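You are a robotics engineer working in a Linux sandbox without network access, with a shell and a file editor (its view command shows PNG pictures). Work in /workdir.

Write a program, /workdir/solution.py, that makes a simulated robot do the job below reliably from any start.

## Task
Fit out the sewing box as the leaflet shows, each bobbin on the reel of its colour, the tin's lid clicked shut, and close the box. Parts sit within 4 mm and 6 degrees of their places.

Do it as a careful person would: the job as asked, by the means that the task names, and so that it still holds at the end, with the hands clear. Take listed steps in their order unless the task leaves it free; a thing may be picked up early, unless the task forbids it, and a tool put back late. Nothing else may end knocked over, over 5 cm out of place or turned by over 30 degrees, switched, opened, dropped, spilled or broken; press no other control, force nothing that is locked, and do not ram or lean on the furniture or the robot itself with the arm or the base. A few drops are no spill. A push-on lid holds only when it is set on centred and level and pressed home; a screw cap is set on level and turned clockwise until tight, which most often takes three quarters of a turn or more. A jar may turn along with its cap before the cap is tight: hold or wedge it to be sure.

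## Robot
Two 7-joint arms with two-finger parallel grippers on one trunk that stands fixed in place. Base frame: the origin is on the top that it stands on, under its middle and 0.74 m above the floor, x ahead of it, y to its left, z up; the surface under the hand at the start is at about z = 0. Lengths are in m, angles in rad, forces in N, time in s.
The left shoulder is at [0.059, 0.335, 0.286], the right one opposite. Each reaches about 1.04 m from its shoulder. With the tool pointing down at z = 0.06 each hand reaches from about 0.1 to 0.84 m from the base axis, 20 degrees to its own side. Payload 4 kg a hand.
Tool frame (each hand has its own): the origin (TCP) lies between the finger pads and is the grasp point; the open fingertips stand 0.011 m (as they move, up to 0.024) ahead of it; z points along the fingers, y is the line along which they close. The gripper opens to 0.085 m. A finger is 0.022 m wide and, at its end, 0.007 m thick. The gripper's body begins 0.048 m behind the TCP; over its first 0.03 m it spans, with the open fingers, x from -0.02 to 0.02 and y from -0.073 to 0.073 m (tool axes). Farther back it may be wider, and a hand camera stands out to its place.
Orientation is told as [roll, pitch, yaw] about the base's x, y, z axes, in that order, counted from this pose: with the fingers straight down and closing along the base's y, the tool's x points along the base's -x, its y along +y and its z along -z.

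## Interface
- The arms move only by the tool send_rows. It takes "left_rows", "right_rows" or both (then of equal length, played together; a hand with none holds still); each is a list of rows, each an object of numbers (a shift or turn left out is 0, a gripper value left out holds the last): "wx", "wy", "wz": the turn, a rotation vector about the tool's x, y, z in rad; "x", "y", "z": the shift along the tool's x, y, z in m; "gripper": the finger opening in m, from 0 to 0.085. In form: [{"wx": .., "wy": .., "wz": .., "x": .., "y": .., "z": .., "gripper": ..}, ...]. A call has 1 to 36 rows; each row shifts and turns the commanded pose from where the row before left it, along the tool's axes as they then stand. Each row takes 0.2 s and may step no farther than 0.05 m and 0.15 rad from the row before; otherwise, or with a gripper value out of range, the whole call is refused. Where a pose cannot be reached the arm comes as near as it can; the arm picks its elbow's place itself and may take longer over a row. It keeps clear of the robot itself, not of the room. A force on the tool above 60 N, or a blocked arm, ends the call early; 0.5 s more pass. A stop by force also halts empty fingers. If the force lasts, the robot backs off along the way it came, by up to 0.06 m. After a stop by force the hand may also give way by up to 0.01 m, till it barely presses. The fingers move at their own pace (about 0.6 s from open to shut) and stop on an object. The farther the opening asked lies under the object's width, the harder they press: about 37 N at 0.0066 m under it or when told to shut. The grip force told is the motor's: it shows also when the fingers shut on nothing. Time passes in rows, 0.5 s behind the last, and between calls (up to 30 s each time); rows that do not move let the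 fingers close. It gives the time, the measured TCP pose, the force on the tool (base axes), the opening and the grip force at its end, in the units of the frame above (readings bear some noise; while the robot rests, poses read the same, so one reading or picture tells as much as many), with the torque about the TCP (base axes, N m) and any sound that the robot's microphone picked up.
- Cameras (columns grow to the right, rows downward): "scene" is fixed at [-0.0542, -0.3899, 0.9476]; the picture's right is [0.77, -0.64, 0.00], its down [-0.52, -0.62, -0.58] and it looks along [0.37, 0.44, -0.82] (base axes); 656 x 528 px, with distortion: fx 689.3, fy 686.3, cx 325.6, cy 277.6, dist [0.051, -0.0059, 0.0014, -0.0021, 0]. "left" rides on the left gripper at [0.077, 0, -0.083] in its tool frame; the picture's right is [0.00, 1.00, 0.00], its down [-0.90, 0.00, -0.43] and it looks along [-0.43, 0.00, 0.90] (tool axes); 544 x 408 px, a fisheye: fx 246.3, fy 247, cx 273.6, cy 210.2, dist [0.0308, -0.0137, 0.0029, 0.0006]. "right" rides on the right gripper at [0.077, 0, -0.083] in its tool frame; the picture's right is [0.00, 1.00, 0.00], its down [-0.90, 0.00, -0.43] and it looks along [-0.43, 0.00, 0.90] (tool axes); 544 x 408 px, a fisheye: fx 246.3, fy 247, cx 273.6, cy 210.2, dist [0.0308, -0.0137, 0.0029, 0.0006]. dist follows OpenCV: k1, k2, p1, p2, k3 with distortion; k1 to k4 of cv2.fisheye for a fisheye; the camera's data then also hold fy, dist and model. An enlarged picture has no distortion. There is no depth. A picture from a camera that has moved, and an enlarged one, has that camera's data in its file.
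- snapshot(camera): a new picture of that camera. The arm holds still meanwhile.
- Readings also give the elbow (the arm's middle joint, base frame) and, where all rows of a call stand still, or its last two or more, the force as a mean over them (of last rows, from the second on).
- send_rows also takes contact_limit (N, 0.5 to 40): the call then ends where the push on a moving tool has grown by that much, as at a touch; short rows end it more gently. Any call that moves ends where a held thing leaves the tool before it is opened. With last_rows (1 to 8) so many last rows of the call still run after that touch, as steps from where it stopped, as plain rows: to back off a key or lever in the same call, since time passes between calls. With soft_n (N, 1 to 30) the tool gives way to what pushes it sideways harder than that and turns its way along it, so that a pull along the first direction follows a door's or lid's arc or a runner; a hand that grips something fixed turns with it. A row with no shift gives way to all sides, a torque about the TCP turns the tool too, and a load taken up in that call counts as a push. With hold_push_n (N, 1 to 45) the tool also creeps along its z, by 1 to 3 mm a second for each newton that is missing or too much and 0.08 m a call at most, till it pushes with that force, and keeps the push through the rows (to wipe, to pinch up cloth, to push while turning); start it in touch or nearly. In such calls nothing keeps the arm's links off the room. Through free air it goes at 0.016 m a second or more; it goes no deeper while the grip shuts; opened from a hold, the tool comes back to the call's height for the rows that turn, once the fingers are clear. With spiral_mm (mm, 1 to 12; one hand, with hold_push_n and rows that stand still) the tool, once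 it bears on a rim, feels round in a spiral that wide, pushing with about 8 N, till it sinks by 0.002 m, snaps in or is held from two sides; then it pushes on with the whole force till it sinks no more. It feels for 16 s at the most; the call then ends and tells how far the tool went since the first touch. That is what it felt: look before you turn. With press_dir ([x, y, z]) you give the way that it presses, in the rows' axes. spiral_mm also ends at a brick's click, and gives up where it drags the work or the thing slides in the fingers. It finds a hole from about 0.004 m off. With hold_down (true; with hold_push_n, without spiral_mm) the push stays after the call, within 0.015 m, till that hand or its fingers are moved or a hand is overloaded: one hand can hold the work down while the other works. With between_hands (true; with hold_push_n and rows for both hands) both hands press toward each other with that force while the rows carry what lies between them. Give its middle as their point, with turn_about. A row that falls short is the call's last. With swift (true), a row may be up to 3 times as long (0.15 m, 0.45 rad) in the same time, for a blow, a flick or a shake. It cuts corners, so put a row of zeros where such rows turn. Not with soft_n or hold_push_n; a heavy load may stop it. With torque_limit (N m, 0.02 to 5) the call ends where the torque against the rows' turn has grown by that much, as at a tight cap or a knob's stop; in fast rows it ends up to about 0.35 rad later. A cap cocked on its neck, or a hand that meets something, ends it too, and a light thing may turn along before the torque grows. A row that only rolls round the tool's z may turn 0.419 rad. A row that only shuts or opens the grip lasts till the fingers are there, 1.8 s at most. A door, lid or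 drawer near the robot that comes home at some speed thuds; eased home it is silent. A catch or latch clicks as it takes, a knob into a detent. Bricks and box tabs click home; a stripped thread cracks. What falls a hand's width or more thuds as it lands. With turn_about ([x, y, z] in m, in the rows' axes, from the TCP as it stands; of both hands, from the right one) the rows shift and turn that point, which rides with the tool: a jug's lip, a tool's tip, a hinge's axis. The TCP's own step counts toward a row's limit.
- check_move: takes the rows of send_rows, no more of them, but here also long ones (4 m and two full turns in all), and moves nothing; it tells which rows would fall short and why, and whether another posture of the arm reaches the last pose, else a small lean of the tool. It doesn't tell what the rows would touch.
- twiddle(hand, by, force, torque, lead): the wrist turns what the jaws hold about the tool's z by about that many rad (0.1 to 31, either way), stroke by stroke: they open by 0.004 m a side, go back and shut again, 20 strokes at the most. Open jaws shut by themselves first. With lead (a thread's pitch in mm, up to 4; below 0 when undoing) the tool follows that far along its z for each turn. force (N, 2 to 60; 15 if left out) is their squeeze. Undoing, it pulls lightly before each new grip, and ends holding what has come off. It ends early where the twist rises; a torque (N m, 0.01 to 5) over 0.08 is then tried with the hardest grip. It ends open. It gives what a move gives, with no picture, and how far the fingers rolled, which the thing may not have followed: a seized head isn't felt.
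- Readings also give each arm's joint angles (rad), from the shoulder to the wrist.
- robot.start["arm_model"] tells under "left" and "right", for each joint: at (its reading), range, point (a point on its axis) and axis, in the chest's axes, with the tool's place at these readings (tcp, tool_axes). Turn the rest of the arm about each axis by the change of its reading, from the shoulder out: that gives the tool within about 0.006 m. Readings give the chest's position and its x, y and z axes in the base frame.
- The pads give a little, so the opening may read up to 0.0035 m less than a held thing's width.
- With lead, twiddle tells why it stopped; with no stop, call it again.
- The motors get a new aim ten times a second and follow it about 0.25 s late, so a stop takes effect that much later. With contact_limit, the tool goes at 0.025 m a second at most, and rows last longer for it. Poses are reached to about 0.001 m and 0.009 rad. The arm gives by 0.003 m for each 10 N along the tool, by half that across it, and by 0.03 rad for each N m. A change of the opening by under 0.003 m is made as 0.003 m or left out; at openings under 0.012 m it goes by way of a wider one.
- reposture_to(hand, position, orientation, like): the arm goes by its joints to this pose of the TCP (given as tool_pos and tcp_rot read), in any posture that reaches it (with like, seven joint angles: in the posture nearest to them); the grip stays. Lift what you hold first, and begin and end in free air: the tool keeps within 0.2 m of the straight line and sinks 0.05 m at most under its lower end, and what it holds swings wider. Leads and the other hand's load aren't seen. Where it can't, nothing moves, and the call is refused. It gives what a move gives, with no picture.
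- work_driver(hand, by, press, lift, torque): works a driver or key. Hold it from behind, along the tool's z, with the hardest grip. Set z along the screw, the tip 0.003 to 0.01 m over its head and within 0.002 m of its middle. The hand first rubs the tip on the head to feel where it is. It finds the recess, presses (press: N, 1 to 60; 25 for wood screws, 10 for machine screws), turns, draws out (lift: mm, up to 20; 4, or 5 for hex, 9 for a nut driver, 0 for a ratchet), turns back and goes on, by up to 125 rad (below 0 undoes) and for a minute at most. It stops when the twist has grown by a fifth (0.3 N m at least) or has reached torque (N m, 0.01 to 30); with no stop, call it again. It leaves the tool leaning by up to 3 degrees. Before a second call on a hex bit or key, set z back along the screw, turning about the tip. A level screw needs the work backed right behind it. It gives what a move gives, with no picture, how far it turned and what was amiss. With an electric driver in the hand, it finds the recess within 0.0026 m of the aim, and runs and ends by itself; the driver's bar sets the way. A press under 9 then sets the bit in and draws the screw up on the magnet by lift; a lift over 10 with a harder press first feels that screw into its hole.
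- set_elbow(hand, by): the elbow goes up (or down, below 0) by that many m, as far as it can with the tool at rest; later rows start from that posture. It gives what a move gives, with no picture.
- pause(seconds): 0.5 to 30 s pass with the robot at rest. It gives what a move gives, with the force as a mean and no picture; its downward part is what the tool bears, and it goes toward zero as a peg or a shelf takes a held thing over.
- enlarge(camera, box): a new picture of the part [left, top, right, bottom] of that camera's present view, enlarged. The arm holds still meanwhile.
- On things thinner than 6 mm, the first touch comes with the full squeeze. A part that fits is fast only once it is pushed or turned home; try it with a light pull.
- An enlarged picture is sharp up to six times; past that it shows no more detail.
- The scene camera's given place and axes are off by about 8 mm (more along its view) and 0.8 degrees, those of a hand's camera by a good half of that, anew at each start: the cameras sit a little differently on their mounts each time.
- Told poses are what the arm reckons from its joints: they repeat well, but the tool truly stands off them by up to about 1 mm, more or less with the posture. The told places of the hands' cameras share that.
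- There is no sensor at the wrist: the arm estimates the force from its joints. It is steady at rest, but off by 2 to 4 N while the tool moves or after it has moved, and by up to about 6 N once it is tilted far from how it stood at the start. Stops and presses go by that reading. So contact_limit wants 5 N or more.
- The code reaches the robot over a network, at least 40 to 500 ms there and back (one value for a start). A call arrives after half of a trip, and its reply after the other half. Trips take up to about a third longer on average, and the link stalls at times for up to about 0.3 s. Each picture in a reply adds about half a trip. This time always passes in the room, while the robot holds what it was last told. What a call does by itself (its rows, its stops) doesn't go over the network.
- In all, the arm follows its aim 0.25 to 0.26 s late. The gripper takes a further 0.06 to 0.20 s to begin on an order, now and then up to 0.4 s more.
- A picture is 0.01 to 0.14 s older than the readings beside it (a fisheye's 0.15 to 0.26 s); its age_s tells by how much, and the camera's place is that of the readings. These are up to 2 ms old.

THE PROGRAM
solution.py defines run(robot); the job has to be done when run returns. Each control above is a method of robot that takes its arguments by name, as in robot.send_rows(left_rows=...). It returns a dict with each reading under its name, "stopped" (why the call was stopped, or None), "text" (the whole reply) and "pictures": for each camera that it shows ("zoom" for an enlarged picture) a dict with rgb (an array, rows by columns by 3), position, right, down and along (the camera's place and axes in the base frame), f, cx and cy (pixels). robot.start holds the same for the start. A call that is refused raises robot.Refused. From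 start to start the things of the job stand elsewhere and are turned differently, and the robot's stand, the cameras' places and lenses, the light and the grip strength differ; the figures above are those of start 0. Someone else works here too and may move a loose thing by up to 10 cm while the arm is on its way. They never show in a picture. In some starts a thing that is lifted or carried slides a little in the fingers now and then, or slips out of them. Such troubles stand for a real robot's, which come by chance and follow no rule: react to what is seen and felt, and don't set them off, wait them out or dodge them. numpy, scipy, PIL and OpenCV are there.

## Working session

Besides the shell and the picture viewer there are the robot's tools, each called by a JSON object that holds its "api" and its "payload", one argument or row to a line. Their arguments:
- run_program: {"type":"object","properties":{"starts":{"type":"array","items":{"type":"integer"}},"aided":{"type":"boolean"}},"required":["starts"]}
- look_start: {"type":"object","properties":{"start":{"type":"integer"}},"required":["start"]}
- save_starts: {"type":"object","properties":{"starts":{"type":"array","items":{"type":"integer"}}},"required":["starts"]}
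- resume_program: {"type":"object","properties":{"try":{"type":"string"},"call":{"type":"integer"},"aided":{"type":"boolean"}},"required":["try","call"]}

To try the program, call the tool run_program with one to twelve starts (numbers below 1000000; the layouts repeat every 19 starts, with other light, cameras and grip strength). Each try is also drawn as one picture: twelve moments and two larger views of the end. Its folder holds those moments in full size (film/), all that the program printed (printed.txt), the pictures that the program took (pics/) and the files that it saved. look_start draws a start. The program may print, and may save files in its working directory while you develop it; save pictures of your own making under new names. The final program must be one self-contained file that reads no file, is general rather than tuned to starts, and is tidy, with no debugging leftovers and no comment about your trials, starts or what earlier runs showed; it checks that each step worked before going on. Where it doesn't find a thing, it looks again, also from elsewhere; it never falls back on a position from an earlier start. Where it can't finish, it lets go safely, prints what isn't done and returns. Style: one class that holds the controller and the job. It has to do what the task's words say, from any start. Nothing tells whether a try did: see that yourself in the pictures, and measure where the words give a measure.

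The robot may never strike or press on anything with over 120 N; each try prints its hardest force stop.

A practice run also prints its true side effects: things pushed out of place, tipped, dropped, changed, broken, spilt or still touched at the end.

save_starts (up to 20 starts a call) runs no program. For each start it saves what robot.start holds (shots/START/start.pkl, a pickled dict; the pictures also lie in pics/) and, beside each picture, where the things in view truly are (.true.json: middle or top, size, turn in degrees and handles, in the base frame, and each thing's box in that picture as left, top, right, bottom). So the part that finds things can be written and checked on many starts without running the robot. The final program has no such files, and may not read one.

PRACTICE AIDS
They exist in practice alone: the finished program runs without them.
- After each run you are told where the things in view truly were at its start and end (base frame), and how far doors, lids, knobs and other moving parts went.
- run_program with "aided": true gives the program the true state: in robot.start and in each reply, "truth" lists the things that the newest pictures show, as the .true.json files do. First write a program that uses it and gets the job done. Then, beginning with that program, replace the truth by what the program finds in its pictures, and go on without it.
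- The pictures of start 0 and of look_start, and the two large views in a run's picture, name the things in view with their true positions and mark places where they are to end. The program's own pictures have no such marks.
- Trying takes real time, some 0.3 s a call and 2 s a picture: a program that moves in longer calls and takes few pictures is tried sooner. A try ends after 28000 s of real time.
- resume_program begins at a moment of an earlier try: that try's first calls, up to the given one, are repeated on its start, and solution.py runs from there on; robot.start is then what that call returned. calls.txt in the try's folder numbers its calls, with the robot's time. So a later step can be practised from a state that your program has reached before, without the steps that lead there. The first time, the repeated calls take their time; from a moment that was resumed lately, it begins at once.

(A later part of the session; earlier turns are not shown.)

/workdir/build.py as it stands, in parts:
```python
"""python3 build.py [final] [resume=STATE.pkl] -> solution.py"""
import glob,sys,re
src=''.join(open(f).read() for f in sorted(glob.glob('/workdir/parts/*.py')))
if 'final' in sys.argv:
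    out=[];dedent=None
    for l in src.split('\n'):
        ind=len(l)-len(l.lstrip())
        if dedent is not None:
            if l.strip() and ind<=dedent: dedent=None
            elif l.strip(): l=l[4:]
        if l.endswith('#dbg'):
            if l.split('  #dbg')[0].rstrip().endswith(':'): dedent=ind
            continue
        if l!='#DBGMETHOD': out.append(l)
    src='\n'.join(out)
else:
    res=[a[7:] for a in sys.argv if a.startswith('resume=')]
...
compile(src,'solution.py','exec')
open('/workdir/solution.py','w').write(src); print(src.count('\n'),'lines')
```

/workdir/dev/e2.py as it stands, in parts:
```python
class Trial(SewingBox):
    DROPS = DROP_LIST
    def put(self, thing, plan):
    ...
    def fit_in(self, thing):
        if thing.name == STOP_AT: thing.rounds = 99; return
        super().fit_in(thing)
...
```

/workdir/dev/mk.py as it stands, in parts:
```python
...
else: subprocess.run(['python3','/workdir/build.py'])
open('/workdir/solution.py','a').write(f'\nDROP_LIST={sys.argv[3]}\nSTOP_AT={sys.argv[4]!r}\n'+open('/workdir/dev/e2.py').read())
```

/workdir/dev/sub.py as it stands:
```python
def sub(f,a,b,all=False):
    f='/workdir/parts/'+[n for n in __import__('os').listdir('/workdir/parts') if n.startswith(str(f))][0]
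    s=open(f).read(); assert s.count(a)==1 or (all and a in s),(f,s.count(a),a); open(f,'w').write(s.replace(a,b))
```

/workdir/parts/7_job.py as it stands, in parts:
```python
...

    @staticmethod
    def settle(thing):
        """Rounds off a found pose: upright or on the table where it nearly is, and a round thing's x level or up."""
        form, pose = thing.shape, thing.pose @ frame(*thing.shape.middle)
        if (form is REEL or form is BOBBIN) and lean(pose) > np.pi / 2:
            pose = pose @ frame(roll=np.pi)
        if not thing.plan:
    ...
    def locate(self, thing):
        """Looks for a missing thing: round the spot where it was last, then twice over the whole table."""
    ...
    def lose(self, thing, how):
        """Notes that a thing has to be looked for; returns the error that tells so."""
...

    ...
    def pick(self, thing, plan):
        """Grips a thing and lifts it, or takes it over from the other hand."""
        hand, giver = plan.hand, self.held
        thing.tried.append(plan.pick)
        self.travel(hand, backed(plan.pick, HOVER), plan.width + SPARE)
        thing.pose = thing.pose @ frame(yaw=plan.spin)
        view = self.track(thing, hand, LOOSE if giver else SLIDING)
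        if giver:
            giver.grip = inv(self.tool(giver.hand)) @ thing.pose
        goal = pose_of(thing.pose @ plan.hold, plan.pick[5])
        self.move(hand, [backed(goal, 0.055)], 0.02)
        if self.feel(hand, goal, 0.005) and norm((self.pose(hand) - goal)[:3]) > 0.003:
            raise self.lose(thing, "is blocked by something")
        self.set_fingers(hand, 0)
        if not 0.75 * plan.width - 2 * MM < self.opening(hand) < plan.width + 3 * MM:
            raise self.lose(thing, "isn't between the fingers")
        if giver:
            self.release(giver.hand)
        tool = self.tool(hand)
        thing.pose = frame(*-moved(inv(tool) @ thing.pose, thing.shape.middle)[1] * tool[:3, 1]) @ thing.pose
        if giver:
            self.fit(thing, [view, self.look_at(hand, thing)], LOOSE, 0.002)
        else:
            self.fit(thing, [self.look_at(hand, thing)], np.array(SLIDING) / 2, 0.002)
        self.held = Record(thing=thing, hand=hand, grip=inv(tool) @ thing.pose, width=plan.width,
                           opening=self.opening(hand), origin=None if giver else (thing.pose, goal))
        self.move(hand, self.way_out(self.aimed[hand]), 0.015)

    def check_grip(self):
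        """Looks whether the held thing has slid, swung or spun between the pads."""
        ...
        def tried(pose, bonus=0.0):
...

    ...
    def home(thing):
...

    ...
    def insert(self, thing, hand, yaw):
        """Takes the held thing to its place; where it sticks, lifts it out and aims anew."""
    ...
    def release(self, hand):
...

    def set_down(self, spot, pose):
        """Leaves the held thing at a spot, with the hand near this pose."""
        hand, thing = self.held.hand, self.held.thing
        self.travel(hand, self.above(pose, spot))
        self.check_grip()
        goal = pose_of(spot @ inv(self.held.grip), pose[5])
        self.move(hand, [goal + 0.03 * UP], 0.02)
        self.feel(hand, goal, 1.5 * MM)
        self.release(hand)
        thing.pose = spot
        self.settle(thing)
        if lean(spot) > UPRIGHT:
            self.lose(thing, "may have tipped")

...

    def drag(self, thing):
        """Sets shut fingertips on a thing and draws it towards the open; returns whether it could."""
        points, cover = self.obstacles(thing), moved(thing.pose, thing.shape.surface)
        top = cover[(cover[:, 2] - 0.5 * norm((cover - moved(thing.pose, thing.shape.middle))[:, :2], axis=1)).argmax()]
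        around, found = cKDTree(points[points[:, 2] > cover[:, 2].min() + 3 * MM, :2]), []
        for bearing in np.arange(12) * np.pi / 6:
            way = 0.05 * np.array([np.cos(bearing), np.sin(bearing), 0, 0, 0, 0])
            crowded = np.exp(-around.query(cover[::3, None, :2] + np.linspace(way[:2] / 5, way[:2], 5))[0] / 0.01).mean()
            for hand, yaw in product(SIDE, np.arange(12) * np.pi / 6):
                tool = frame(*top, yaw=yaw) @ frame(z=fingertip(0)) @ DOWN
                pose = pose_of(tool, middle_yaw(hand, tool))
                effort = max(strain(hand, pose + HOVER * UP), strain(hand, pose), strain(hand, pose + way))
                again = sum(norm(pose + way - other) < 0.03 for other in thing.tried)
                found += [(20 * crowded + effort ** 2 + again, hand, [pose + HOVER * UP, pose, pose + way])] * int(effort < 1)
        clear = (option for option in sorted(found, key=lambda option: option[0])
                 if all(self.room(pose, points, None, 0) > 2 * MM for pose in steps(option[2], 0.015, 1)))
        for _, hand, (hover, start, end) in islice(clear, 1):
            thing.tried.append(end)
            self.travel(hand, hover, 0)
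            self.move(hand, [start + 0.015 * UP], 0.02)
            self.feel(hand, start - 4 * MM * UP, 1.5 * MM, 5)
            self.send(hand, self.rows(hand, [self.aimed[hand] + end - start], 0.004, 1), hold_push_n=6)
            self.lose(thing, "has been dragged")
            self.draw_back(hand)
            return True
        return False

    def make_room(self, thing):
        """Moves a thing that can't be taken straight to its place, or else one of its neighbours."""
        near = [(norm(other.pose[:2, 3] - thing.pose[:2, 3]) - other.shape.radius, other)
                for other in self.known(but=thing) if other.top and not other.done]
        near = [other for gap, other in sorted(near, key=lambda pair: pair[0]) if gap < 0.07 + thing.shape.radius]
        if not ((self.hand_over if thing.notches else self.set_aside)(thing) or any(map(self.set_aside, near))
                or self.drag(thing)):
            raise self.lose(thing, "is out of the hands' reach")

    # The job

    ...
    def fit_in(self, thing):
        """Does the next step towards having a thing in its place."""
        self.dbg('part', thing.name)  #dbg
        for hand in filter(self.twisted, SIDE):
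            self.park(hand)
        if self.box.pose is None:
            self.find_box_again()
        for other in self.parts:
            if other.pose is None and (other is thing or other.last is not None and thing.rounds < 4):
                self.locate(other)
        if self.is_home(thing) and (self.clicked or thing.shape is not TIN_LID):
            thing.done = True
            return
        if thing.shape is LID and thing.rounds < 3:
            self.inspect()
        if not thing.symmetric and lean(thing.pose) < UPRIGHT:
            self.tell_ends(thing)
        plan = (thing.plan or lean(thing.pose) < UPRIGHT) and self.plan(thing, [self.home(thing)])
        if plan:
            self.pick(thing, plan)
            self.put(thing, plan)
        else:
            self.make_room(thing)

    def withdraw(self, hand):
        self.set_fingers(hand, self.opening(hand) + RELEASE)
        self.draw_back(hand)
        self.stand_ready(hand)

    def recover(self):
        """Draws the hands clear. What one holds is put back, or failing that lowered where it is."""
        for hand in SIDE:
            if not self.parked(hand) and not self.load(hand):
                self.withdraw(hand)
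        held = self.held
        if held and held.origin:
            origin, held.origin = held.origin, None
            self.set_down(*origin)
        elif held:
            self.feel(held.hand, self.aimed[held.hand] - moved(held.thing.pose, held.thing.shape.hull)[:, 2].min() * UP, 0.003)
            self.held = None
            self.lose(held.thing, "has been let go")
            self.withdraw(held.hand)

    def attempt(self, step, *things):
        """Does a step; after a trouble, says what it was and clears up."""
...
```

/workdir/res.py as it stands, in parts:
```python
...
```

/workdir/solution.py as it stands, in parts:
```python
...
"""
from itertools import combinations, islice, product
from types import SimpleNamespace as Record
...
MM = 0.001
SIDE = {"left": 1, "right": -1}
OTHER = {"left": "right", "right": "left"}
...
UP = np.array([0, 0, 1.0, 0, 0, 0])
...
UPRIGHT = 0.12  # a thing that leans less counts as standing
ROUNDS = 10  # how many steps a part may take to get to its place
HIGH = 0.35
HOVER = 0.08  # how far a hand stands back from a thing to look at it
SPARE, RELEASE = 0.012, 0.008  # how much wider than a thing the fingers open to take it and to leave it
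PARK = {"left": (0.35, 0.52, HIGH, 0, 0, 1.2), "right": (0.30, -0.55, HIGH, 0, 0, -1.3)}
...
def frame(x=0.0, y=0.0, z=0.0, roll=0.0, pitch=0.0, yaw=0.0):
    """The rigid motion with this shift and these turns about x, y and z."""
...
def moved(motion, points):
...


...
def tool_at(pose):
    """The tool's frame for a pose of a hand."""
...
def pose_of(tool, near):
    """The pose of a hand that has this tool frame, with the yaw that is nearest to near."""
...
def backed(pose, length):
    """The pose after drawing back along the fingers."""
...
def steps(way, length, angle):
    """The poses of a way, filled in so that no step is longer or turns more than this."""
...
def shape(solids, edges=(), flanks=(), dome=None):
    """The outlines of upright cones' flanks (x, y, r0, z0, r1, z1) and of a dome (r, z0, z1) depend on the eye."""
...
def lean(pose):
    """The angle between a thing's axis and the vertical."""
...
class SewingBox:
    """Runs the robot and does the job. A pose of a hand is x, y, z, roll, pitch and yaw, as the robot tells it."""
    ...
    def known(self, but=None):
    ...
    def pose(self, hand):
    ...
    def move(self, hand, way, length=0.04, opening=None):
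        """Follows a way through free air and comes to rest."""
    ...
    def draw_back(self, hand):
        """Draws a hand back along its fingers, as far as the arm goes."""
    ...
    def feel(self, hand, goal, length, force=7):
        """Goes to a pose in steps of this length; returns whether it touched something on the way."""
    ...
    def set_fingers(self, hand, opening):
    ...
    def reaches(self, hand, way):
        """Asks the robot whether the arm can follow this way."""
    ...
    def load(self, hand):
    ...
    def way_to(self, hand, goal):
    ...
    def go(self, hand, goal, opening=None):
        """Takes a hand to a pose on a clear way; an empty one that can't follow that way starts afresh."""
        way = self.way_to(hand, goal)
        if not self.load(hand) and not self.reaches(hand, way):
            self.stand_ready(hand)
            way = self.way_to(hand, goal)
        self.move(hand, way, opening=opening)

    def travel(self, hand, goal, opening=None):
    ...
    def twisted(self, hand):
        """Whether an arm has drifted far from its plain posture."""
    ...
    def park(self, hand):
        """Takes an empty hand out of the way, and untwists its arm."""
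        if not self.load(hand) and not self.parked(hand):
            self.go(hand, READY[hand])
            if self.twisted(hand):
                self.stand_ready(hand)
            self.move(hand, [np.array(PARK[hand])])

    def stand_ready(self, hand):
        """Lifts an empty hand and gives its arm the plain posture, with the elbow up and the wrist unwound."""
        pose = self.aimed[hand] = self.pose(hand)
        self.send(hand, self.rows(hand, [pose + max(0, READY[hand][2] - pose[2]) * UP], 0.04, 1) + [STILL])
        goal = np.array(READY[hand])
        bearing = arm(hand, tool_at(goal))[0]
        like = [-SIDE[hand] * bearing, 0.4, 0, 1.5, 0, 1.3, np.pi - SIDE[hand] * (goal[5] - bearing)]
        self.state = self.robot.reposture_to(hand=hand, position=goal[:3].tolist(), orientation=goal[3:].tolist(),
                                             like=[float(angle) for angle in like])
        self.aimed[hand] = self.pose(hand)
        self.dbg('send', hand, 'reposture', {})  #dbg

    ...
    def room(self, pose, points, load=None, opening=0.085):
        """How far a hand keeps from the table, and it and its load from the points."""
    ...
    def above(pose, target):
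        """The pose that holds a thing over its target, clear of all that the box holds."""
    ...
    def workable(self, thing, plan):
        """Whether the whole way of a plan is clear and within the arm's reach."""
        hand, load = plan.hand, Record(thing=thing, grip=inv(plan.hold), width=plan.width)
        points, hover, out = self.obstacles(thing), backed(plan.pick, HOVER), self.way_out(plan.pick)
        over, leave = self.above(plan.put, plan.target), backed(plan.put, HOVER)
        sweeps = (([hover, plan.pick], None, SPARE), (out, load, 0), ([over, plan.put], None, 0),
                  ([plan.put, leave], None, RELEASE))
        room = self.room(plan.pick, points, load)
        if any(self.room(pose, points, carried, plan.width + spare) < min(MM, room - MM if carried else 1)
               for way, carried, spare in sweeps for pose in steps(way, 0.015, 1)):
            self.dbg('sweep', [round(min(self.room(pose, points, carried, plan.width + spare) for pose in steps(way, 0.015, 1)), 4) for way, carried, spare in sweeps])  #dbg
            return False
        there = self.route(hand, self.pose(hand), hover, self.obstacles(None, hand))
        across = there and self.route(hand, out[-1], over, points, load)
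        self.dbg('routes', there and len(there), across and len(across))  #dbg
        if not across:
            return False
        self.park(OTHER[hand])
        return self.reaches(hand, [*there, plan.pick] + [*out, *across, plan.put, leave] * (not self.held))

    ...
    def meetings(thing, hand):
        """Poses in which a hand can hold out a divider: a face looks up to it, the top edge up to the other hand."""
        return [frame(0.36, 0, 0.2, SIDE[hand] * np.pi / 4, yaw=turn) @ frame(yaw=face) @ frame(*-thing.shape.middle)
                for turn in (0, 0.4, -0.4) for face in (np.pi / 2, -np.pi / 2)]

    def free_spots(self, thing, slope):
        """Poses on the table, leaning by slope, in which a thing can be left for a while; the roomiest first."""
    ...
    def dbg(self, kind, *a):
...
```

```bash
cd /workdir && grep -v "^   \[\|check . *ok\|fit#\|examined\|check left ok\|check right ok" runs/018_start6/log.txt | cut -c1-200 | head -120
```

```text
=== long divider t=233.4 real=0
  plan long divider left [0.495 0.346 0.05  0.    0.    1.538] [0.29  0.161 0.053 0.    0.    1.63 ] 1.19
  routes 1 1
  TROUBLE the long divider was dropped on purpose 
=== long divider t=277.5 real=23
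  survey0 8 views
  guess long divider 0.48 [505. 207.   3.] 1.56
  survey1 3 views
  notch [2.44 2.44 0.44 0.44]
  plan yellow reel left [0.439 0.223 0.042 0.    0.    1.309] [ 0.2   -0.11   0.042  0.     0.     1.309] 0.7
  routes 1 1
  grip 0.72 0.77 [-0.1  0.3  0. ] [-0.001  0.002 -0.   ]
=== long divider t=347.3 real=84
  plan pincushion left [0.458 0.145 0.025 0.    0.    3.142] [ 0.2   -0.03   0.025  0.     0.     2.356] 0.77
  routes 1 1
  grip 0.25 0.31 [ 1.1 -0.9 -0.9] [-0.066 -0.065 -0.   ]
=== long divider t=381.3 real=114
=== long divider t=395.6 real=123
  survey2 8 views
  guess long divider 0.45 [464. 183.   4.] 1.52
  survey3 3 views
  notch [2.33 2.33 0.2  0.2 ]
  plan long divider left [ 0.468  0.254  0.023  0.006 -0.001  4.638] [0.432 0.015 0.215 0.785 0.    3.142] 1.92
  routes 1 1
  grip 0.84 0.89 [ 0.3  0.2 -0.8] [-0.001 -0.    -0.003]
  plan long divider right [ 0.359 -0.017  0.217 -0.782  0.005 -3.139] [ 0.288  0.181  0.053  0.     0.    -1.511] 2.09
  routes 1 1
  TROUBLE the right arm fell short of its goal 
=== long divider t=490.6 real=198
  survey4 8 views
  guess long divider 0.28 [329.  53.  36.] 1.69
  survey5 3 views
  notch [2.51 2.51 0.32 0.32]
  plan long divider left [ 0.369  0.102  0.073  0.188 -0.251  0.943] [0.3   0.041 0.215 0.785 0.    2.742] 2.93
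  sweep [np.float64(0.0193), np.float64(-0.0021), np.float64(0.025), np.float64(0.025)]
  plan long divider left [ 0.369  0.102  0.073  0.188 -0.251  0.943] [0.288 0.015 0.215 0.785 0.    3.142] 2.97
  sweep [np.float64(0.0193), np.float64(-0.0021), np.float64(0.025), np.float64(0.025)]
  plan long divider left [ 0.369  0.102  0.073 -0.188  0.251  4.085] [ 0.288  0.015  0.215 -0.785  0.     0.   ] 3.8
  sweep [np.float64(0.0193), np.float64(-0.0021), np.float64(0.025), np.float64(0.025)]
  plan long divider left [ 0.383  0.121  0.079 -0.188  0.251  4.085] [ 0.278  0.051  0.215 -0.785  0.     5.883] 4.07
  sweep [np.float64(0.025), np.float64(-0.0021), np.float64(0.025), np.float64(0.025)]
  plan long divider left [ 0.274 -0.029  0.032  0.188 -0.251  0.943] [0.456 0.015 0.215 0.785 0.    3.142] 5.15
  sweep [np.float64(0.0015), np.float64(-0.0021), np.float64(0.025), np.float64(0.025)]
  plan long divider left [ 0.274 -0.029  0.032  0.188 -0.251  0.943] [0.442 0.051 0.215 0.785 0.    3.542] 5.27
  sweep [np.float64(0.0015), np.float64(-0.0021), np.float64(0.025), np.float64(0.025)]
  plan long divider left [ 0.274 -0.029  0.032  0.188 -0.251  0.943] [ 0.454 -0.024  0.215  0.785  0.     2.742] 5.34
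  sweep [np.float64(0.0015), np.float64(-0.0021), np.float64(0.025), np.float64(0.025)]
  plan long divider left [ 0.274 -0.029  0.032 -0.188  0.251  4.085] [ 0.442  0.051  0.215 -0.785  0.     0.4  ] 5.78
  sweep [np.float64(0.0015), np.float64(-0.0021), np.float64(0.025), np.float64(0.025)]
  plan long divider right [ 0.369  0.102  0.073 -0.188  0.251 -2.198] [ 0.432  0.014  0.215 -0.785  0.    -2.742] 2.63
  sweep [np.float64(0.0193), np.float64(-0.0021), np.float64(0.025), np.float64(0.025)]
  plan long divider right [ 0.369  0.102  0.073 -0.188  0.251 -2.198] [ 0.42  -0.041  0.215 -0.785  0.    -3.542] 2.76
  sweep [np.float64(0.0193), np.float64(-0.0021), np.float64(0.025), np.float64(0.025)]
  plan long divider right [ 0.369  0.102  0.073 -0.188  0.251 -2.198] [ 0.432 -0.015  0.215 -0.785  0.    -3.142] 3.54
  sweep [np.float64(0.0193), np.float64(-0.0021), np.float64(0.025), np.float64(0.025)]
  plan long divider right [ 0.274 -0.029  0.032 -0.188  0.251 -2.198] [ 0.278 -0.051  0.215 -0.785  0.    -2.742] 5.2
  sweep [np.float64(0.0015), np.float64(-0.0021), np.float64(0.025), np.float64(0.025)]
  plan long divider right [ 0.274 -0.029  0.032 -0.188  0.251 -2.198] [ 0.264 -0.015  0.215 -0.785  0.    -3.142] 6.66
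  sweep [np.float64(0.0015), np.float64(-0.0021), np.float64(0.025), np.float64(0.025)]
  plan long divider right [ 0.274 -0.029  0.032  0.188 -0.251 -5.34 ] [ 0.264 -0.015  0.215  0.785  0.     0.   ] 7.07
  sweep [np.float64(0.0015), np.float64(-0.0021), np.float64(0.025), np.float64(0.025)]
  plan long divider right [ 0.274 -0.029  0.032  0.188 -0.251 -5.34 ] [ 0.278 -0.051  0.215  0.785  0.    -5.883] 7.08
  sweep [np.float64(0.0015), np.float64(-0.0021), np.float64(0.025), np.float64(0.025)]
  plan purple bobbin right [ 0.401 -0.053  0.027  0.     0.    -3.665] [ 0.46   0.07   0.027  0.     0.    -3.665] 0.73
  routes 1 1
  grip 0.61 0.69 [0.4 0.  0.8] [0.029 0.047 0.   ]
=== long divider t=561.5 real=260
  plan long divider left [ 0.369  0.102  0.073  0.188 -0.251  0.943] [0.3   0.041 0.215 0.785 0.    2.742] 2.93
  sweep [np.float64(0.0193), np.float64(-0.0021), np.float64(0.025), np.float64(0.025)]
  plan long divider left [ 0.369  0.102  0.073  0.188 -0.251  0.943] [0.288 0.015 0.215 0.785 0.    3.142] 2.97
  sweep [np.float64(0.0193), np.float64(-0.0021), np.float64(0.025), np.float64(0.025)]
  plan long divider left [ 0.369  0.102  0.073 -0.188  0.251  4.085] [ 0.288  0.015  0.215 -0.785  0.     0.   ] 3.8
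  sweep [np.float64(0.0193), np.float64(-0.0021), np.float64(0.025), np.float64(0.025)]
  plan long divider left [ 0.383  0.121  0.079 -0.188  0.251  4.085] [ 0.278  0.051  0.215 -0.785  0.     5.883] 4.07
  sweep [np.float64(0.025), np.float64(-0.0021), np.float64(0.025), np.float64(0.025)]
  plan long divider left [ 0.274 -0.029  0.032  0.188 -0.251  0.943] [0.456 0.015 0.215 0.785 0.    3.142] 5.15
  sweep [np.float64(0.0015), np.float64(-0.0021), np.float64(0.025), np.float64(0.025)]
  plan long divider left [ 0.274 -0.029  0.032  0.188 -0.251  0.943] [0.442 0.051 0.215 0.785 0.    3.542] 5.27
  sweep [np.float64(0.0015), np.float64(-0.0021), np.float64(0.025), np.float64(0.025)]
  plan long divider left [ 0.274 -0.029  0.032  0.188 -0.251  0.943] [ 0.454 -0.024  0.215  0.785  0.     2.742] 5.34
  sweep [np.float64(0.0015), np.float64(-0.0021), np.float64(0.025), np.float64(0.025)]
  plan long divider left [ 0.274 -0.029  0.032 -0.188  0.251  4.085] [ 0.442  0.051  0.215 -0.785  0.     0.4  ] 5.78
  sweep [np.float64(0.0015), np.float64(-0.0021), np.float64(0.025), np.float64(0.025)]
  plan long divider right [ 0.369  0.102  0.073 -0.188  0.251 -2.198] [ 0.432  0.014  0.215 -0.785  0.    -2.742] 2.68
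  sweep [np.float64(0.0193), np.float64(-0.0021), np.float64(0.025), np.float64(0.025)]
  plan long divider right [ 0.369  0.102  0.073 -0.188  0.251 -2.198] [ 0.42  -0.041  0.215 -0.785  0.    -3.542] 2.82
  sweep [np.float64(0.0193), np.float64(-0.0021), np.float64(0.025), np.float64(0.025)]
  plan long divider right [ 0.369  0.102  0.073 -0.188  0.251 -2.198] [ 0.432 -0.015  0.215 -0.785  0.    -3.142] 3.6
  sweep [np.float64(0.0193), np.float64(-0.0021), np.float64(0.025), np.float64(0.025)]
  plan long divider right [ 0.274 -0.029  0.032 -0.188  0.251 -2.198] [ 0.278 -0.051  0.215 -0.785  0.    -2.742] 5.26
  sweep [np.float64(0.0015), np.float64(-0.0021), np.float64(0.025), np.float64(0.025)]
  plan long divider right [ 0.274 -0.029  0.032 -0.188  0.251 -2.198] [ 0.264 -0.015  0.215 -0.785  0.    -3.142] 6.72
  sweep [np.float64(0.0015), np.float64(-0.0021), np.float64(0.025), np.float64(0.025)]
  plan long divider right [ 0.274 -0.029  0.032  0.188 -0.251 -5.34 ] [ 0.264 -0.015  0.215  0.785  0.     0.   ] 7.0
  sweep [np.float64(0.0015), np.float64(-0.0021), np.float64(0.025), np.float64(0.025)]
  plan long divider right [ 0.274 -0.029  0.032  0.188 -0.251 -5.34 ] [ 0.278 -0.051  0.215  0.785  0.    -5.883] 7.02
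  sweep [np.float64(0.0015), np.float64(-0.0021), np.float64(0.025), np.float64(0.025)]
  plan yellow bobbin right [ 0.451 -0.003  0.027  0.     0.    -3.665] [ 0.48  -0.07   0.027  0.     0.    -3.665] 0.72
  routes 1 1
  TROUBLE the yellow bobbin has slipped out of the fingers 
=== long divider t=595.9 real=286
  plan long divider left [ 0.369  0.102  0.073  0.188 -0.251  0.943] [0.3   0.041 0.215 0.785 0.    2.742] 2.93
  sweep [np.float64(0.0193), np.float64(-0.0021), np.float64(0.025), np.float64(0.025)]
  plan long divider left [ 0.369  0.102  0.073  0.188 -0.251  0.943] [0.288 0.015 0.215 0.785 0.    3.142] 2.97
  sweep [np.float64(0.0193), np.float64(-0.0021), np.float64(0.025), np.float64(0.025)]
  plan long divider left [ 0.369  0.102  0.073 -0.188  0.251  4.085] [ 0.288  0.015  0.215 -0.785  0.     0.   ] 3.8
  sweep [np.float64(0.0193), np.float64(-0.0021), np.float64(0.025), np.float64(0.025)]
  plan long divider left [ 0.383  0.121  0.079 -0.188  0.251  4.085] [ 0.278  0.051  0.215 -0.785  0.     5.883] 4.07
  sweep [np.float64(0.025), np.float64(-0.0021), np.float64(0.025), np.float64(0.025)]
  plan long divider left [ 0.274 -0.029  0.032  0.188 -0.251  0.943] [0.456 0.015 0.215 0.785 0.    3.142] 5.15
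  sweep [np.float64(0.0015), np.float64(-0.0021), np.float64(0.025), np.float64(0.025)]
  plan long divider left [ 0.274 -0.029  0.032  0.188 -0.251  0.943] [0.442 0.051 0.215 0.785 0.    3.542] 5.27
  sweep [np.float64(0.0015), np.float64(-0.0021), np.float64(0.025), np.float64(0.025)]
  plan long divider left [ 0.274 -0.029  0.032  0.188 -0.251  0.943] [ 0.454 -0.024  0.215  0.785  0.     2.742] 5.34
  sweep [np.float64(0.0015), np.float64(-0.0021), np.float64(0.025), np.float64(0.025)]
  plan long divider left [ 0.274 -0.029  0.032 -0.188  0.251  4.085] [ 0.442  0.051  0.215 -0.785  0.     0.4  ] 5.78
  sweep [np.float64(0.0015), np.float64(-0.0021), np.float64(0.025), np.float64(0.025)]
  plan long divider right [ 0.369  0.102  0.073 -0.188  0.251 -2.198] [ 0.432  0.014  0.215 -0.785  0.    -2.742] 2.68
  sweep [np.float64(0.0193), np.float64(-0.0021), np.float64(0.025), np.float64(0.025)]
  plan long divider right [ 0.369  0.102  0.073 -0.188  0.251 -2.198] [ 0.42  -0.041  0.215 -0.785  0.    -3.542] 2.81
```

View /workdir/runs/018_start6/film.png

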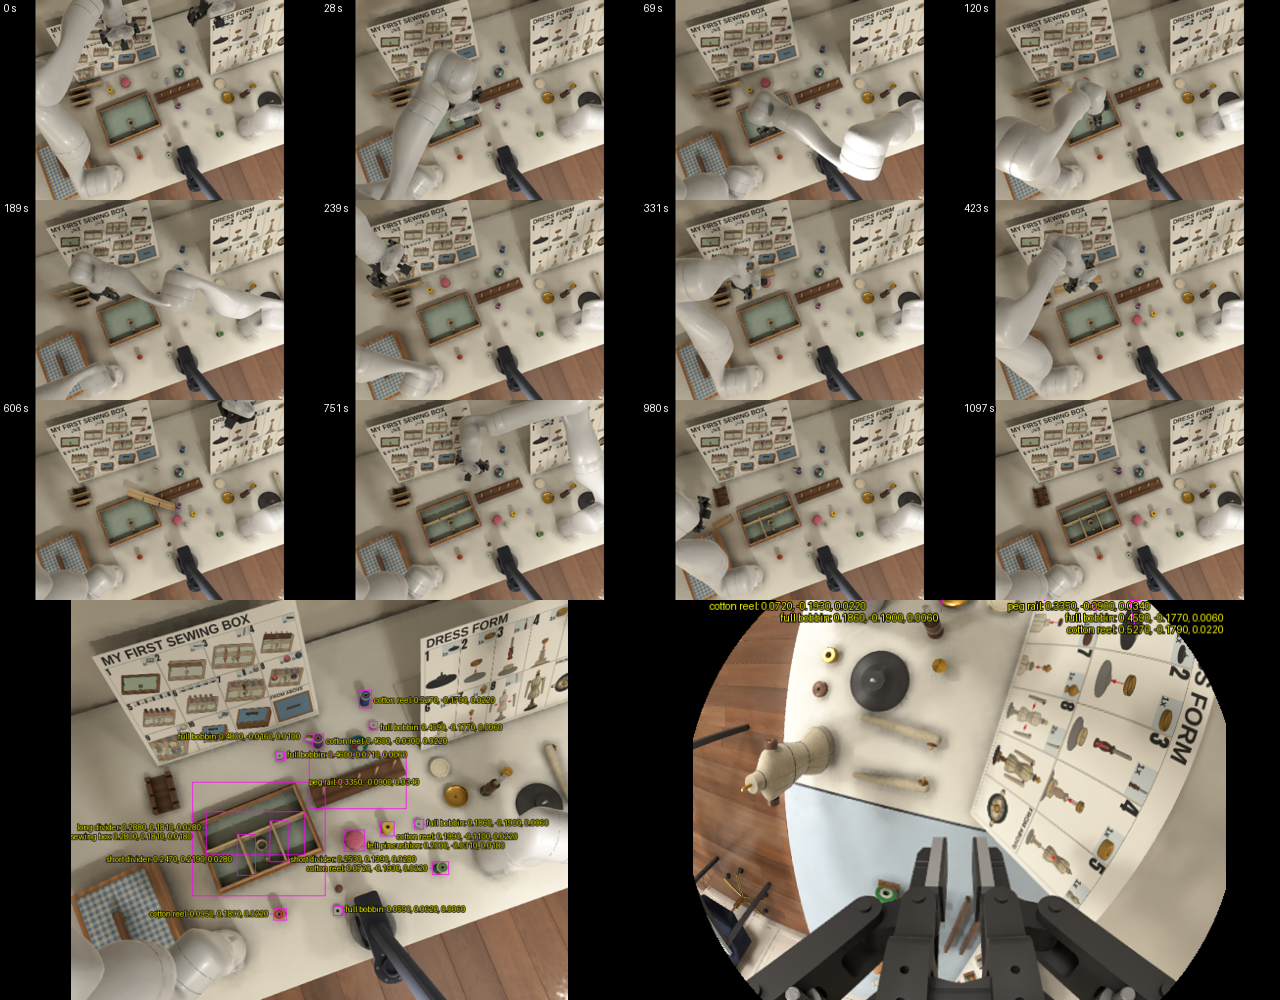

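```bash
cd /workdir && grep -n "fell short" runs/018_start6/log.txt | head -2; awk '/fell short/{print NR}' runs/018_start6/log.txt | head -1 > /tmp/n; n=$(cat /tmp/n); sed -n "$((n-22)),$((n+8))p" runs/018_start6/log.txt | cut -c1-330; echo; awk 'f; /t=595.9/{f=1}' runs/018_start6/log.txt | grep -v "^   \[\|sweep\|check . *ok\|fit#\|examined\|check left ok\|check right ok\|plan long divider .* [3-7]\.[0-9]*$" | cut -c1-160 | tail -62
```

```text
150:  TROUBLE the right arm fell short of its goal 
  fit#10 long divider [ 0.3 -0.8  0.   0.   0.  -1.9] [0.74] at [443.2 182.9   2.6] 76.4
   [443.2] l 8  [ 0.4685  0.2533  0.1137  0.003  -0.004   4.6342] F [0.4, -0.7, -1.0] w 0.04 J [ 0.7  0.6  0.7 -0.5]  
   [447.6] l 19  [0.4318 0.0145 0.2143 0.784  0.004  3.14  ] F [0.5, 0.6, -0.9] w 0.04 J [ 0.3  0.4  0.  -1.1]  
  fit#11 long divider [ 0.3 -0.6  0.7  0.3 -3.3  0.6] [0.84] at [359.8  14.3 185. ] 0.19
  grip 0.84 0.89 [ 0.3  0.2 -0.8] [-0.001 -0.    -0.003]
  plan long divider right [ 0.359 -0.017  0.217 -0.782  0.005 -3.139] [ 0.288  0.181  0.053  0.     0.    -1.511] 2.09
  routes 1 1
  check right ok
  check right ok
   [453.2] r 22  [ 0.3588 -0.0738  0.2732 -0.78    0.007  -3.14  ] F [-1.8, -0.6, 1.6] w 0.0165 J [ 2.3 -0.3  2.  -0.7]  
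  fit#12 long divider [ 1.9 -0.9 -1.8 -5.1 -0.3  5.4] [0.9] at [361.2  13.2 183.9] -179.1
   [454.6] r 3  [ 0.361  -0.057   0.2541 -0.783   0.005  -3.131 ] F [-1.7, -1.2, 2.4] w 0.0165 J [ 2.4 -0.4  2.  -0.7]  
   [457.7] r 13 {'contac': 7} [ 0.3609 -0.0176  0.2146 -0.775   0.004  -3.129 ] F [-1.6, -3.2, -0.7] w 0.0165 J [ 2.6 -0.5  2.1 -0.7]  
   [459.1] r 2  [ 0.3609 -0.0174  0.2149 -0.778   0.005  -3.126 ] F [-1.2, -1.3, 0.3] w 0.0053 J [ 2.6 -0.5  2.1 -0.7]  
   [460.2] l 2  [0.4306 0.0145 0.2138 0.786  0.004  3.142 ] F [-0.1, 0.2, -1.1] w 0.048 J [ 0.3  0.4  0.  -1.1]  
   [462.2] l 7  [0.4313 0.0711 0.2704 0.785  0.004  3.1412] F [-0.4, 0.2, -1.3] w 0.048 J [ 0.2  0.3  0.1 -1. ]  
  fit#13 long divider [ 0.2 -0.1  0.4 34.7  1.6 -9.8] [0.51 0.53] at [361.5  13.1 184.5] -179.73
   [464.5] r 8  [ 0.361  -0.0631  0.2859 -0.775   0.003  -3.13  ] F [-2.1, 1.8, -0.7] w 0.0048 J [ 2.3 -0.3  2.  -0.7]  
  check left ok
   [470.4] l 26  [0.4204 0.2795 0.3803 0.002  0.     0.799 ] F [0.9, -0.2, 0.1] w 0.048 J [-0.   0.1 -0.2  0. ]  
   [472.7] l 8  [ 0.3497  0.5195  0.3507  0.006  -0.002   1.201 ] F [1.1, -0.6, 1.4] w 0.048 J [-0.4  0.1  0.2 -0. ]  
   [475.8] r 20  [ 0.3268  0.054   0.2202 -0.405   0.     -2.353 ] F [-1.2, 0.7, -0.8] w 0.0048 J [ 3.1 -1.   1.6  0.7]  right hand out of reach, approached as far as the arm can: row 10 (row 10: joint 1 at its end (1 is at the shoulder); short by 0.014 m and 0.087 rad)
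  TROUBLE the right arm fell short of its goal 
   [477.5] r 36 {'contac': 7} [ 0.3291  0.0541  0.1956 -0.405   0.007  -2.361 ] F [0.7, -0.5, -1.2] w 0.0048 J [ 3.1 -1.   1.7  0.7]  right hand out of reach, approached as far as the arm can: row 6 (row 6: joint 1 at its end (1 is at the shoulder); short by 0.006 m and 0.017 rad)
   [478.7] r 2  [ 0.3291  0.0541  0.1956 -0.405   0.007  -2.361 ] F [0.6, -0.6, -0.9] w 0.0128 J [ 3.1 -1.   1.7  0.7]  
   [480.6] r 7  [ 0.351   0.0306  0.2692 -0.405   0.007  -2.361 ] F [-1.3, 0.8, 0.4] w 0.0128 J [ 3.  -0.9  1.6  0.6]  
   [482.0] r 4  [ 0.3502  0.031   0.38   -0.405   0.007  -2.361 ] F [-0.3, 0.9, 1.0] w 0.0128 J [ 3.  -0.8  1.5  0.5]  
   [490.6] r reposture  [ 0.4199 -0.2799  0.3801  0.002   0.     -0.803 ] F [-0.7, 0.6, -0.6] w 0.0128 J [ 0.   0.1 -0.1  0. ]  
=== long divider t=490.6 real=198
  check right ok
   [493.7] r 12  [ 0.2522  0.0609  0.1995  0.     -0.002   0.003 ] F [1.0, -1.1, -0.8] w 0.0847 J [ 0.7  0.5 -0.5  0.3]  

  grip 0.82 0.87 [ 0.  -0.5 -0.6] [-0.001  0.001  0.002]
  plan long divider right [ 0.354 -0.014  0.217  0.788  0.003 -0.396] [ 0.288  0.181  0.053  0.     0.    -4.653] 2.82
  routes 1 1
  grip 0.89 0.94 [-0.  -1.1 -0.6] [-0.003  0.    -0.001]
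  lower 26 [ 0.2  0.2  0.3  1.  -0.9 -2.1]
  lower 22 [-0.2  0.1  0.5 -2.   3.1  2.9]
  lower 0 [-0.  -0.2  0.1  4.  -4.9  1.9]
  grip 0.91 0.96 [-0.  -1.  -0.9] [-0.001  0.    -0.002]
  rise 0.7 [-0.2 -0. ]
  placed [ 0.7 -1.6 -0. ]
=== left short divider t=714.3 real=384
  survey6 8 views
  guess yellow bobbin 0.2 [481. -15.  10.] 1.49
  survey7 3 views
  notch [0.69 0.07]
  plan left short divider left [ 0.462  0.368  0.052  0.    -0.25   1.54 ] [ 0.247  0.219  0.055  0.    -0.25   3.2  ] 1.84
  routes 1 1
  TROUBLE the left short divider was dropped on purpose 
=== left short divider t=792.8 real=441
  survey8 8 views
  guess left short divider 0.53 [416. 231.   4.] 1.61
  survey9 3 views
  notch [1.92 0.04 0.03 0.28]
  plan left short divider left [ 0.429  0.257  0.024 -0.007 -0.001  1.099] [0.331 0.015 0.215 0.785 0.    3.142] 2.24
  routes 1 1
  grip 0.8 0.85 [ 0.7  0.1 -0.6] [-0.     0.    -0.003]
  plan left short divider right [ 0.38  -0.017  0.218 -0.777  0.001 -3.144] [ 0.268  0.22   0.053  0.     0.    -3.083] 2.64
  routes 1 1
  grip 0.9 0.95 [ 0.4 -1.2 -0.2] [ 0.003  0.001 -0.002]
  lower 38 [ 0.  -0.1 -0.  -0.5 -1.1  3.7]
  lower 26 [-0.2 -0.2 -0.1 -0.5 -0.1  3.7]
  lower 22 [-0.1  0.1  0.1 -0.5 -1.1  1.7]
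  lower 17 [-0.3  0.2  1.6  3.5  2.9 -5.3]
  lower 0 [ 0.2  0.2  0.3 -0.5 -2.1  3.7]
  grip 0.88 0.93 [ 0.2 -1.  -0.7] [ 0.001  0.    -0.003]
  rise 0.4 [-0.2  0.2]
  placed [ 1.2  0.4 -0. ]
=== right short divider t=916.8 real=544
  notch [0.68 0.09]
  plan right short divider left [0.427 0.368 0.05  0.    0.    1.543] [0.253 0.14  0.053 0.    0.    3.199] 1.1
  routes 1 1
  TROUBLE the right short divider was dropped on purpose 
=== right short divider t=951.8 real=567
  survey10 8 views
  guess right short divider 0.49 [342. 394.   4.] 1.62
  survey11 3 views
  notch [1.9  0.08 0.08 0.17]
  plan right short divider left [ 0.346  0.365  0.024 -0.002 -0.003  4.912] [ 0.381  0.025  0.215 -0.785  0.     0.4  ] 2.6
  routes 1 1
  grip 0.77 0.82 [-0.2 -0.1  0.1] [-0.002  0.001  0.001]
  plan right short divider right [ 0.348 -0.023  0.217 -0.782 -0.003 -2.744] [ 0.233  0.139  0.053  0.     0.    -3.084] 2.43
  routes 1 1
  grip 0.85 0.9 [-0.2 -0.9 -0.8] [ 0.002 -0.    -0.004]
  lower 38 [-0.4 -0.8  0.7 -4.7 -3.1  2.3]
  lower 26 [ 0.3 -0.1  0.9  7.3  2.9  1.3]
  lower 22 [-0.   0.  -0.2 -8.7 -2.1  0.3]
  lower 17 [-0.4  0.1 -0.3  4.3  1.9  0.3]
  lower 0 [ 0.6 -0.2  0.8  0.3  0.9 -1.7]
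  grip 0.87 0.92 [-0.3 -0.8 -0.7] [ 0.002  0.001 -0.003]
  rise 0.9 [0.2 0.6]
  placed [ 1.  -0.3  0. ]
=== end t=1097.1 real=690
```

```bash
cd /workdir && cat > /tmp/ed4.py <<'EOF'
import sys; sys.path.insert(0,'/workdir/dev')
from sub import sub
sub(5,'''        """Takes a hand to a pose on a clear way; an empty one that can't follow that way starts afresh."""
        way = self.way_to(hand, goal)
        if not self.load(hand) and not self.reaches(hand, way):
            self.stand_ready(hand)
            way = self.way_to(hand, goal)
        self.move(hand, way, opening=opening)
''','''        """Takes a hand to a pose on a clear way; if the arm can't follow that or gets twisted, it starts afresh."""
        way = self.way_to(hand, goal)
        if self.reaches(hand, way):
            self.move(hand, way, opening=opening)
            if self.load(hand) or not self.twisted(hand):
                return
        self.stand_ready(hand)
        self.move(hand, self.way_to(hand, goal), opening=opening)
''')
sub(5,'''            if self.twisted(hand):
                self.stand_ready(hand)
            self.move(hand, [np''','''            self.move(hand, [np''')
sub(5,'''"""Lifts an empty hand and gives''','''"""Lifts a hand and gives''')
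sub(6,'''    @staticmethod
    def way_out(pose):
        """How a thing is lifted: straight up at first, then back along the fingers."""
        return [pose + 0.025 * UP, backed(pose + 0.025 * UP, HOVER - 0.015)]

''','')
sub(6,'backed(plan.pick, HOVER), self.way_out(plan.pick)','backed(plan.pick, HOVER), [plan.pick + 0.025 * UP, plan.pick + LIFT * UP]')
sub(6,"[round(min(self.room(pose, points, carried, plan.width + spare) for pose in steps(way, 0.015, 1)), 4) for","[round(1000 * min(self.room(pose, points, carried, plan.width + spare) for pose in steps(way, 0.015, 1))) for")
sub(6,'''        return [frame(0.36, 0, 0.2, SIDE[hand] * np.pi / 4, yaw=turn) @ frame(yaw=face) @ frame(*-thing.shape.middle)
                for turn in (0, 0.4, -0.4) for face in (np.pi / 2, -np.pi / 2)]''','''        return [frame(x, 0, z, SIDE[hand] * np.pi / 4, yaw=turn) @ frame(yaw=face) @ frame(*-thing.shape.middle)
                for (x, z), turn, face in product(((0.44, 0.15), (0.37, 0.17)), (0, 0.4, -0.4), (np.pi / 2, -np.pi / 2))]''')
sub(0,"SPARE, RELEASE =","LIFT = 0.09\nSPARE, RELEASE =")
sub(0,"ROUNDS = 10","ROUNDS = 14")
sub(0,"from itertools","from copy import copy\nfrom itertools")
s=open('/workdir/parts/7_job.py').read()
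def rep(start,end,new):
    global s
    a=s.index(start); b=s.index(end,a); s=s[:a]+new+s[b:]
s=s.replace('self.move(hand, self.way_out(self.aimed[hand]), 0.015)','self.move(hand, [self.aimed[hand] + LIFT * UP], 0.015)')
s=s.replace('origin=None if giver else (thing.pose, goal))','origin=not giver and Record(target=thing.pose, put=goal))')
rep('    def set_down','    def drag','''    def set_down(self, thing, plan):
        """Leaves the held thing somewhere for a while."""
        hand = self.held.hand
        self.travel(hand, self.above(plan.put, plan.target))
        self.check_grip()
        goal = pose_of(plan.target @ inv(self.held.grip), plan.put[5])
        self.move(hand, [goal + 0.03 * UP], 0.02)
        self.feel(hand, goal, 1.5 * MM)
        self.release(hand)
        thing.pose = plan.target
        self.settle(thing)
        if lean(plan.target) > UPRIGHT:
            self.lose(thing, "may have tipped")

    def hand_over(self, thing, plan):
        """Passes a divider that is held by its edges to the other hand, which fits it."""
        self.travel(plan.hand, plan.put)
        self.check_grip()
        plan = self.plan(thing, [self.home(thing)], hands=[OTHER[plan.hand]])
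        if not plan:
            raise RuntimeError(f"the {thing.name} can't be passed on")
        self.pick(thing, plan)
        self.put(thing, plan)

''')
rep('    def make_room','    # The job','''    # Choosing the next move: a thing to pick, the plan for it, and what to do with it then

    def move_aside(self, thing):
        """A move that takes a thing to a free place and stands it up there, or turns it that way."""
        for slope in (0, 1.1, np.pi / 2):
            spots = slope < lean(thing.pose) + UPRIGHT and self.free_spots(thing, slope)
            if plan := spots and self.plan(thing, spots, makeshift=True):
                return thing, plan, self.set_down
        return None

    def move_on(self, thing):
        """A move that takes a thing to its place or a step towards it."""
        if plan := (thing.plan or lean(thing.pose) < UPRIGHT) and self.plan(thing, [self.home(thing)]):
            return thing, plan, self.put
        if not thing.notches:
            return self.move_aside(thing)
        for hand in sorted(SIDE, key=lambda hand: -SIDE[hand] * thing.pose[1, 3]):
            if plan := self.plan(thing, self.meetings(thing, hand), True, [hand]):
                return thing, plan, self.hand_over
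        return None

    def move_neighbour(self, thing):
        """A move that takes away a part that keeps the hands from a thing."""
        for hand in SIDE:
            self.park(hand)
        cover, thinned = cKDTree(moved(thing.pose, thing.shape.surface)), copy(self)
        gaps = [(cover.query(other.pose[:3, 3])[0] - other.width / 2, other)
                for other in self.known(but=thing) if other.top and not other.done]
        for gap, other in sorted(gaps, key=lambda pair: pair[0])[:4]:
            thinned.parts = [kept for kept in thinned.parts if kept is not other]
            if gap < 0.08 and thinned.move_on(thing):
                return self.move_aside(other)
        return None

''')
rep('''        plan = (thing.plan or lean(thing.pose) < UPRIGHT) and self.plan(thing, [self.home(thing)])
        if plan:''','    def withdraw','''        if move := self.move_on(thing) or self.move_neighbour(thing):
            thing, plan, then = move
            self.pick(thing, plan)
            then(thing, plan)
        else:
            self.drag(thing)

''')
s=s.replace('self.set_down(*origin)','self.set_down(held.thing, origin)')
s=s.replace('''"""Sets shut fingertips on a thing and draws it towards the open; returns whether it could."""''','''"""Sets shut fingertips on a thing that can't be gripped and draws it towards the open."""''')
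s=s.replace('''            self.lose(thing, "has been dragged")
            self.draw_back(hand)
            return True
        return False
''','''        raise self.lose(thing, "lies where it can't be gripped")
''')
open('/workdir/parts/7_job.py','w').write(s)
EOF
python3 /tmp/ed4.py; sed -i "s/if thing.name == STOP_AT: thing.rounds = 99; return/if thing.name == STOP_AT: thing.rounds = 99; return\n        if thing.name in getattr(self, 'skip', ()): pass/" dev/e2.py
cat > dev/e3.py <<'EOF'
def run(robot):
    self = SewingBox(robot); self.dbg('resume')
    P = {t.name: t for t in self.parts}
    for name, tip in TODO:
        t = P[name]
        try:
            if tip:
                plan = self.plan(t, [t.pose]); self.pick(t, plan); h = plan.hand
                p = self.aimed[h].copy(); p[2] = 0.075
                self.move(h, [p]); self.move(h, [pose_of(tool_at(p) @ frame(pitch=tip[0], roll=tip[1]), p[5])])
                self.held = None; self.set_fingers(h, 0.085); self.lose(t, 'x'); self.recover(); self.locate(t)
            a = moved(t.pose, t.shape.middle); l = lean(t.pose)
            self.attempt(self.drag, t); self.locate(t)
            print(name, np.round(a * 1000), round(l, 2), '->', np.round(moved(t.pose, t.shape.middle) * 1000), round(lean(t.pose), 2), 'aim', np.round(t.tried[-1][:3] * 1000))
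        except Exception as e:
            print(name, repr(e)); self.recover()
EOF
python3 res.py 017_start6 0; cat >> solution.py <<'EOF'

TODO=[('yellow reel',(0.7,0)),('thimble',(0.8,0)),('purple bobbin',None),('left short divider',(0,0.6)),('pincushion',None),('needle case',(0.5,0))]
EOF
cat dev/e3.py >> solution.py
```

```text
1827 lines
017_start6 call 113 long divider
```

{"api": "resume_program", "payload": {
  "try": "017_start6",
  "call": 113
}}

```text
start 6: the program ran to its end; ended at 713 s after 262 calls; force stops 0; side effects: none; picture: runs/019_start6/film.png
truly, at the start (base frame, m): sewing box middle [0.28, 0.181, 0.018], turned -87.0 degrees; long divider middle [0.496, 0.365, 0.026], turned -92.0 degrees; short divider middle [0.462, 0.367, 0.026], turned -92.0 degrees; short divider middle [0.428, 0.368, 0.026], turned -92.0 degrees; peg rail middle [0.335, -0.09, 0.034], turned -88.0 degrees; cotton reel middle [0.095, 0.189, 0.022], turned 40.0 degrees; full bobbin middle [0.459, -0.177, 0.006], turned -178.0 degrees; cotton reel middle [0.438, 0.223, 0.022], turned -173.0 degrees; full bobbin middle [0.45, -0.004, 0.006], turned 50.0 degrees; cotton reel middle [0.072, -0.193, 0.022], turned -162.0 degrees; full bobbin middle [0.059, 0.062, 0.006], turned -13.0 degrees; cotton reel middle [0.527, -0.179, 0.022], turned -96.0 degrees; full bobbin middle [0.186, -0.19, 0.006], turned -124.0 degrees; cotton reel middle [0.262, -0.058, 0.022], turned -46.0 degrees; full bobbin middle [0.399, -0.054, 0.006], turned 147.0 degrees; felt pincushion middle [0.459, 0.145, 0.018], turned -141.0 degrees
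truly, at the end (base frame, m): sewing box middle [0.28, 0.181, 0.018], turned -87.0 degrees; long divider middle [0.522, 0.375, 0.026], turned -93.0 degrees; short divider middle [0.459, 0.377, 0.037], turned -92.0 degrees; short divider middle [0.452, 0.378, 0.026], turned -92.0 degrees; peg rail middle [0.335, -0.09, 0.034], turned -88.0 degrees; cotton reel middle [0.095, 0.189, 0.022], turned 40.0 degrees; full bobbin middle [0.459, -0.177, 0.006], turned -178.0 degrees; cotton reel middle [0.466, 0.227, 0.013], turned -82.0 degrees; full bobbin middle [0.45, -0.004, 0.006], turned 50.0 degrees; cotton reel middle [0.072, -0.193, 0.022], turned -162.0 degrees; full bobbin middle [0.059, 0.062, 0.006], turned -13.0 degrees; cotton reel middle [0.527, -0.179, 0.022], turned -96.0 degrees; full bobbin middle [0.186, -0.19, 0.006], turned -124.0 degrees; cotton reel middle [0.262, -0.058, 0.022], turned -46.0 degrees; full bobbin middle [0.445, -0.055, 0.006], turned 147.0 degrees; felt pincushion middle [0.458, 0.105, 0.018], turned -141.0 degrees
yellow reel RuntimeError('the yellow reel has slipped out of the fingers')
thimble TypeError("'NoneType' object is not subscriptable")
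At 288 s: the purple bobbin lies where it can't be gripped
purple bobbin [401. -53.   6.] 0.0 -> [445. -54.   6.] 0.0 aim [451. -53.  35.]
At 435 s: the left short divider lies where it can't be gripped
left short divider [516. 395.  20.] 0.22 -> [453. 382.  20.] 0.28 aim [557. 419.  64.]
At 499 s: the pincushion lies where it can't be gripped
pincushion [458. 145.  20.] 0.0 -> [458. 105.  20.] 0.0 aim [458.  95.  63.]
At 649 s: the needle case lies where it can't be gripped
needle case [102.  32.   9.] 1.55 -> [127.  36.   9.] 1.58 aim [151.  36.  41.]
```

```bash
cd /workdir && python3 build.py
```

```text
1827 lines
```

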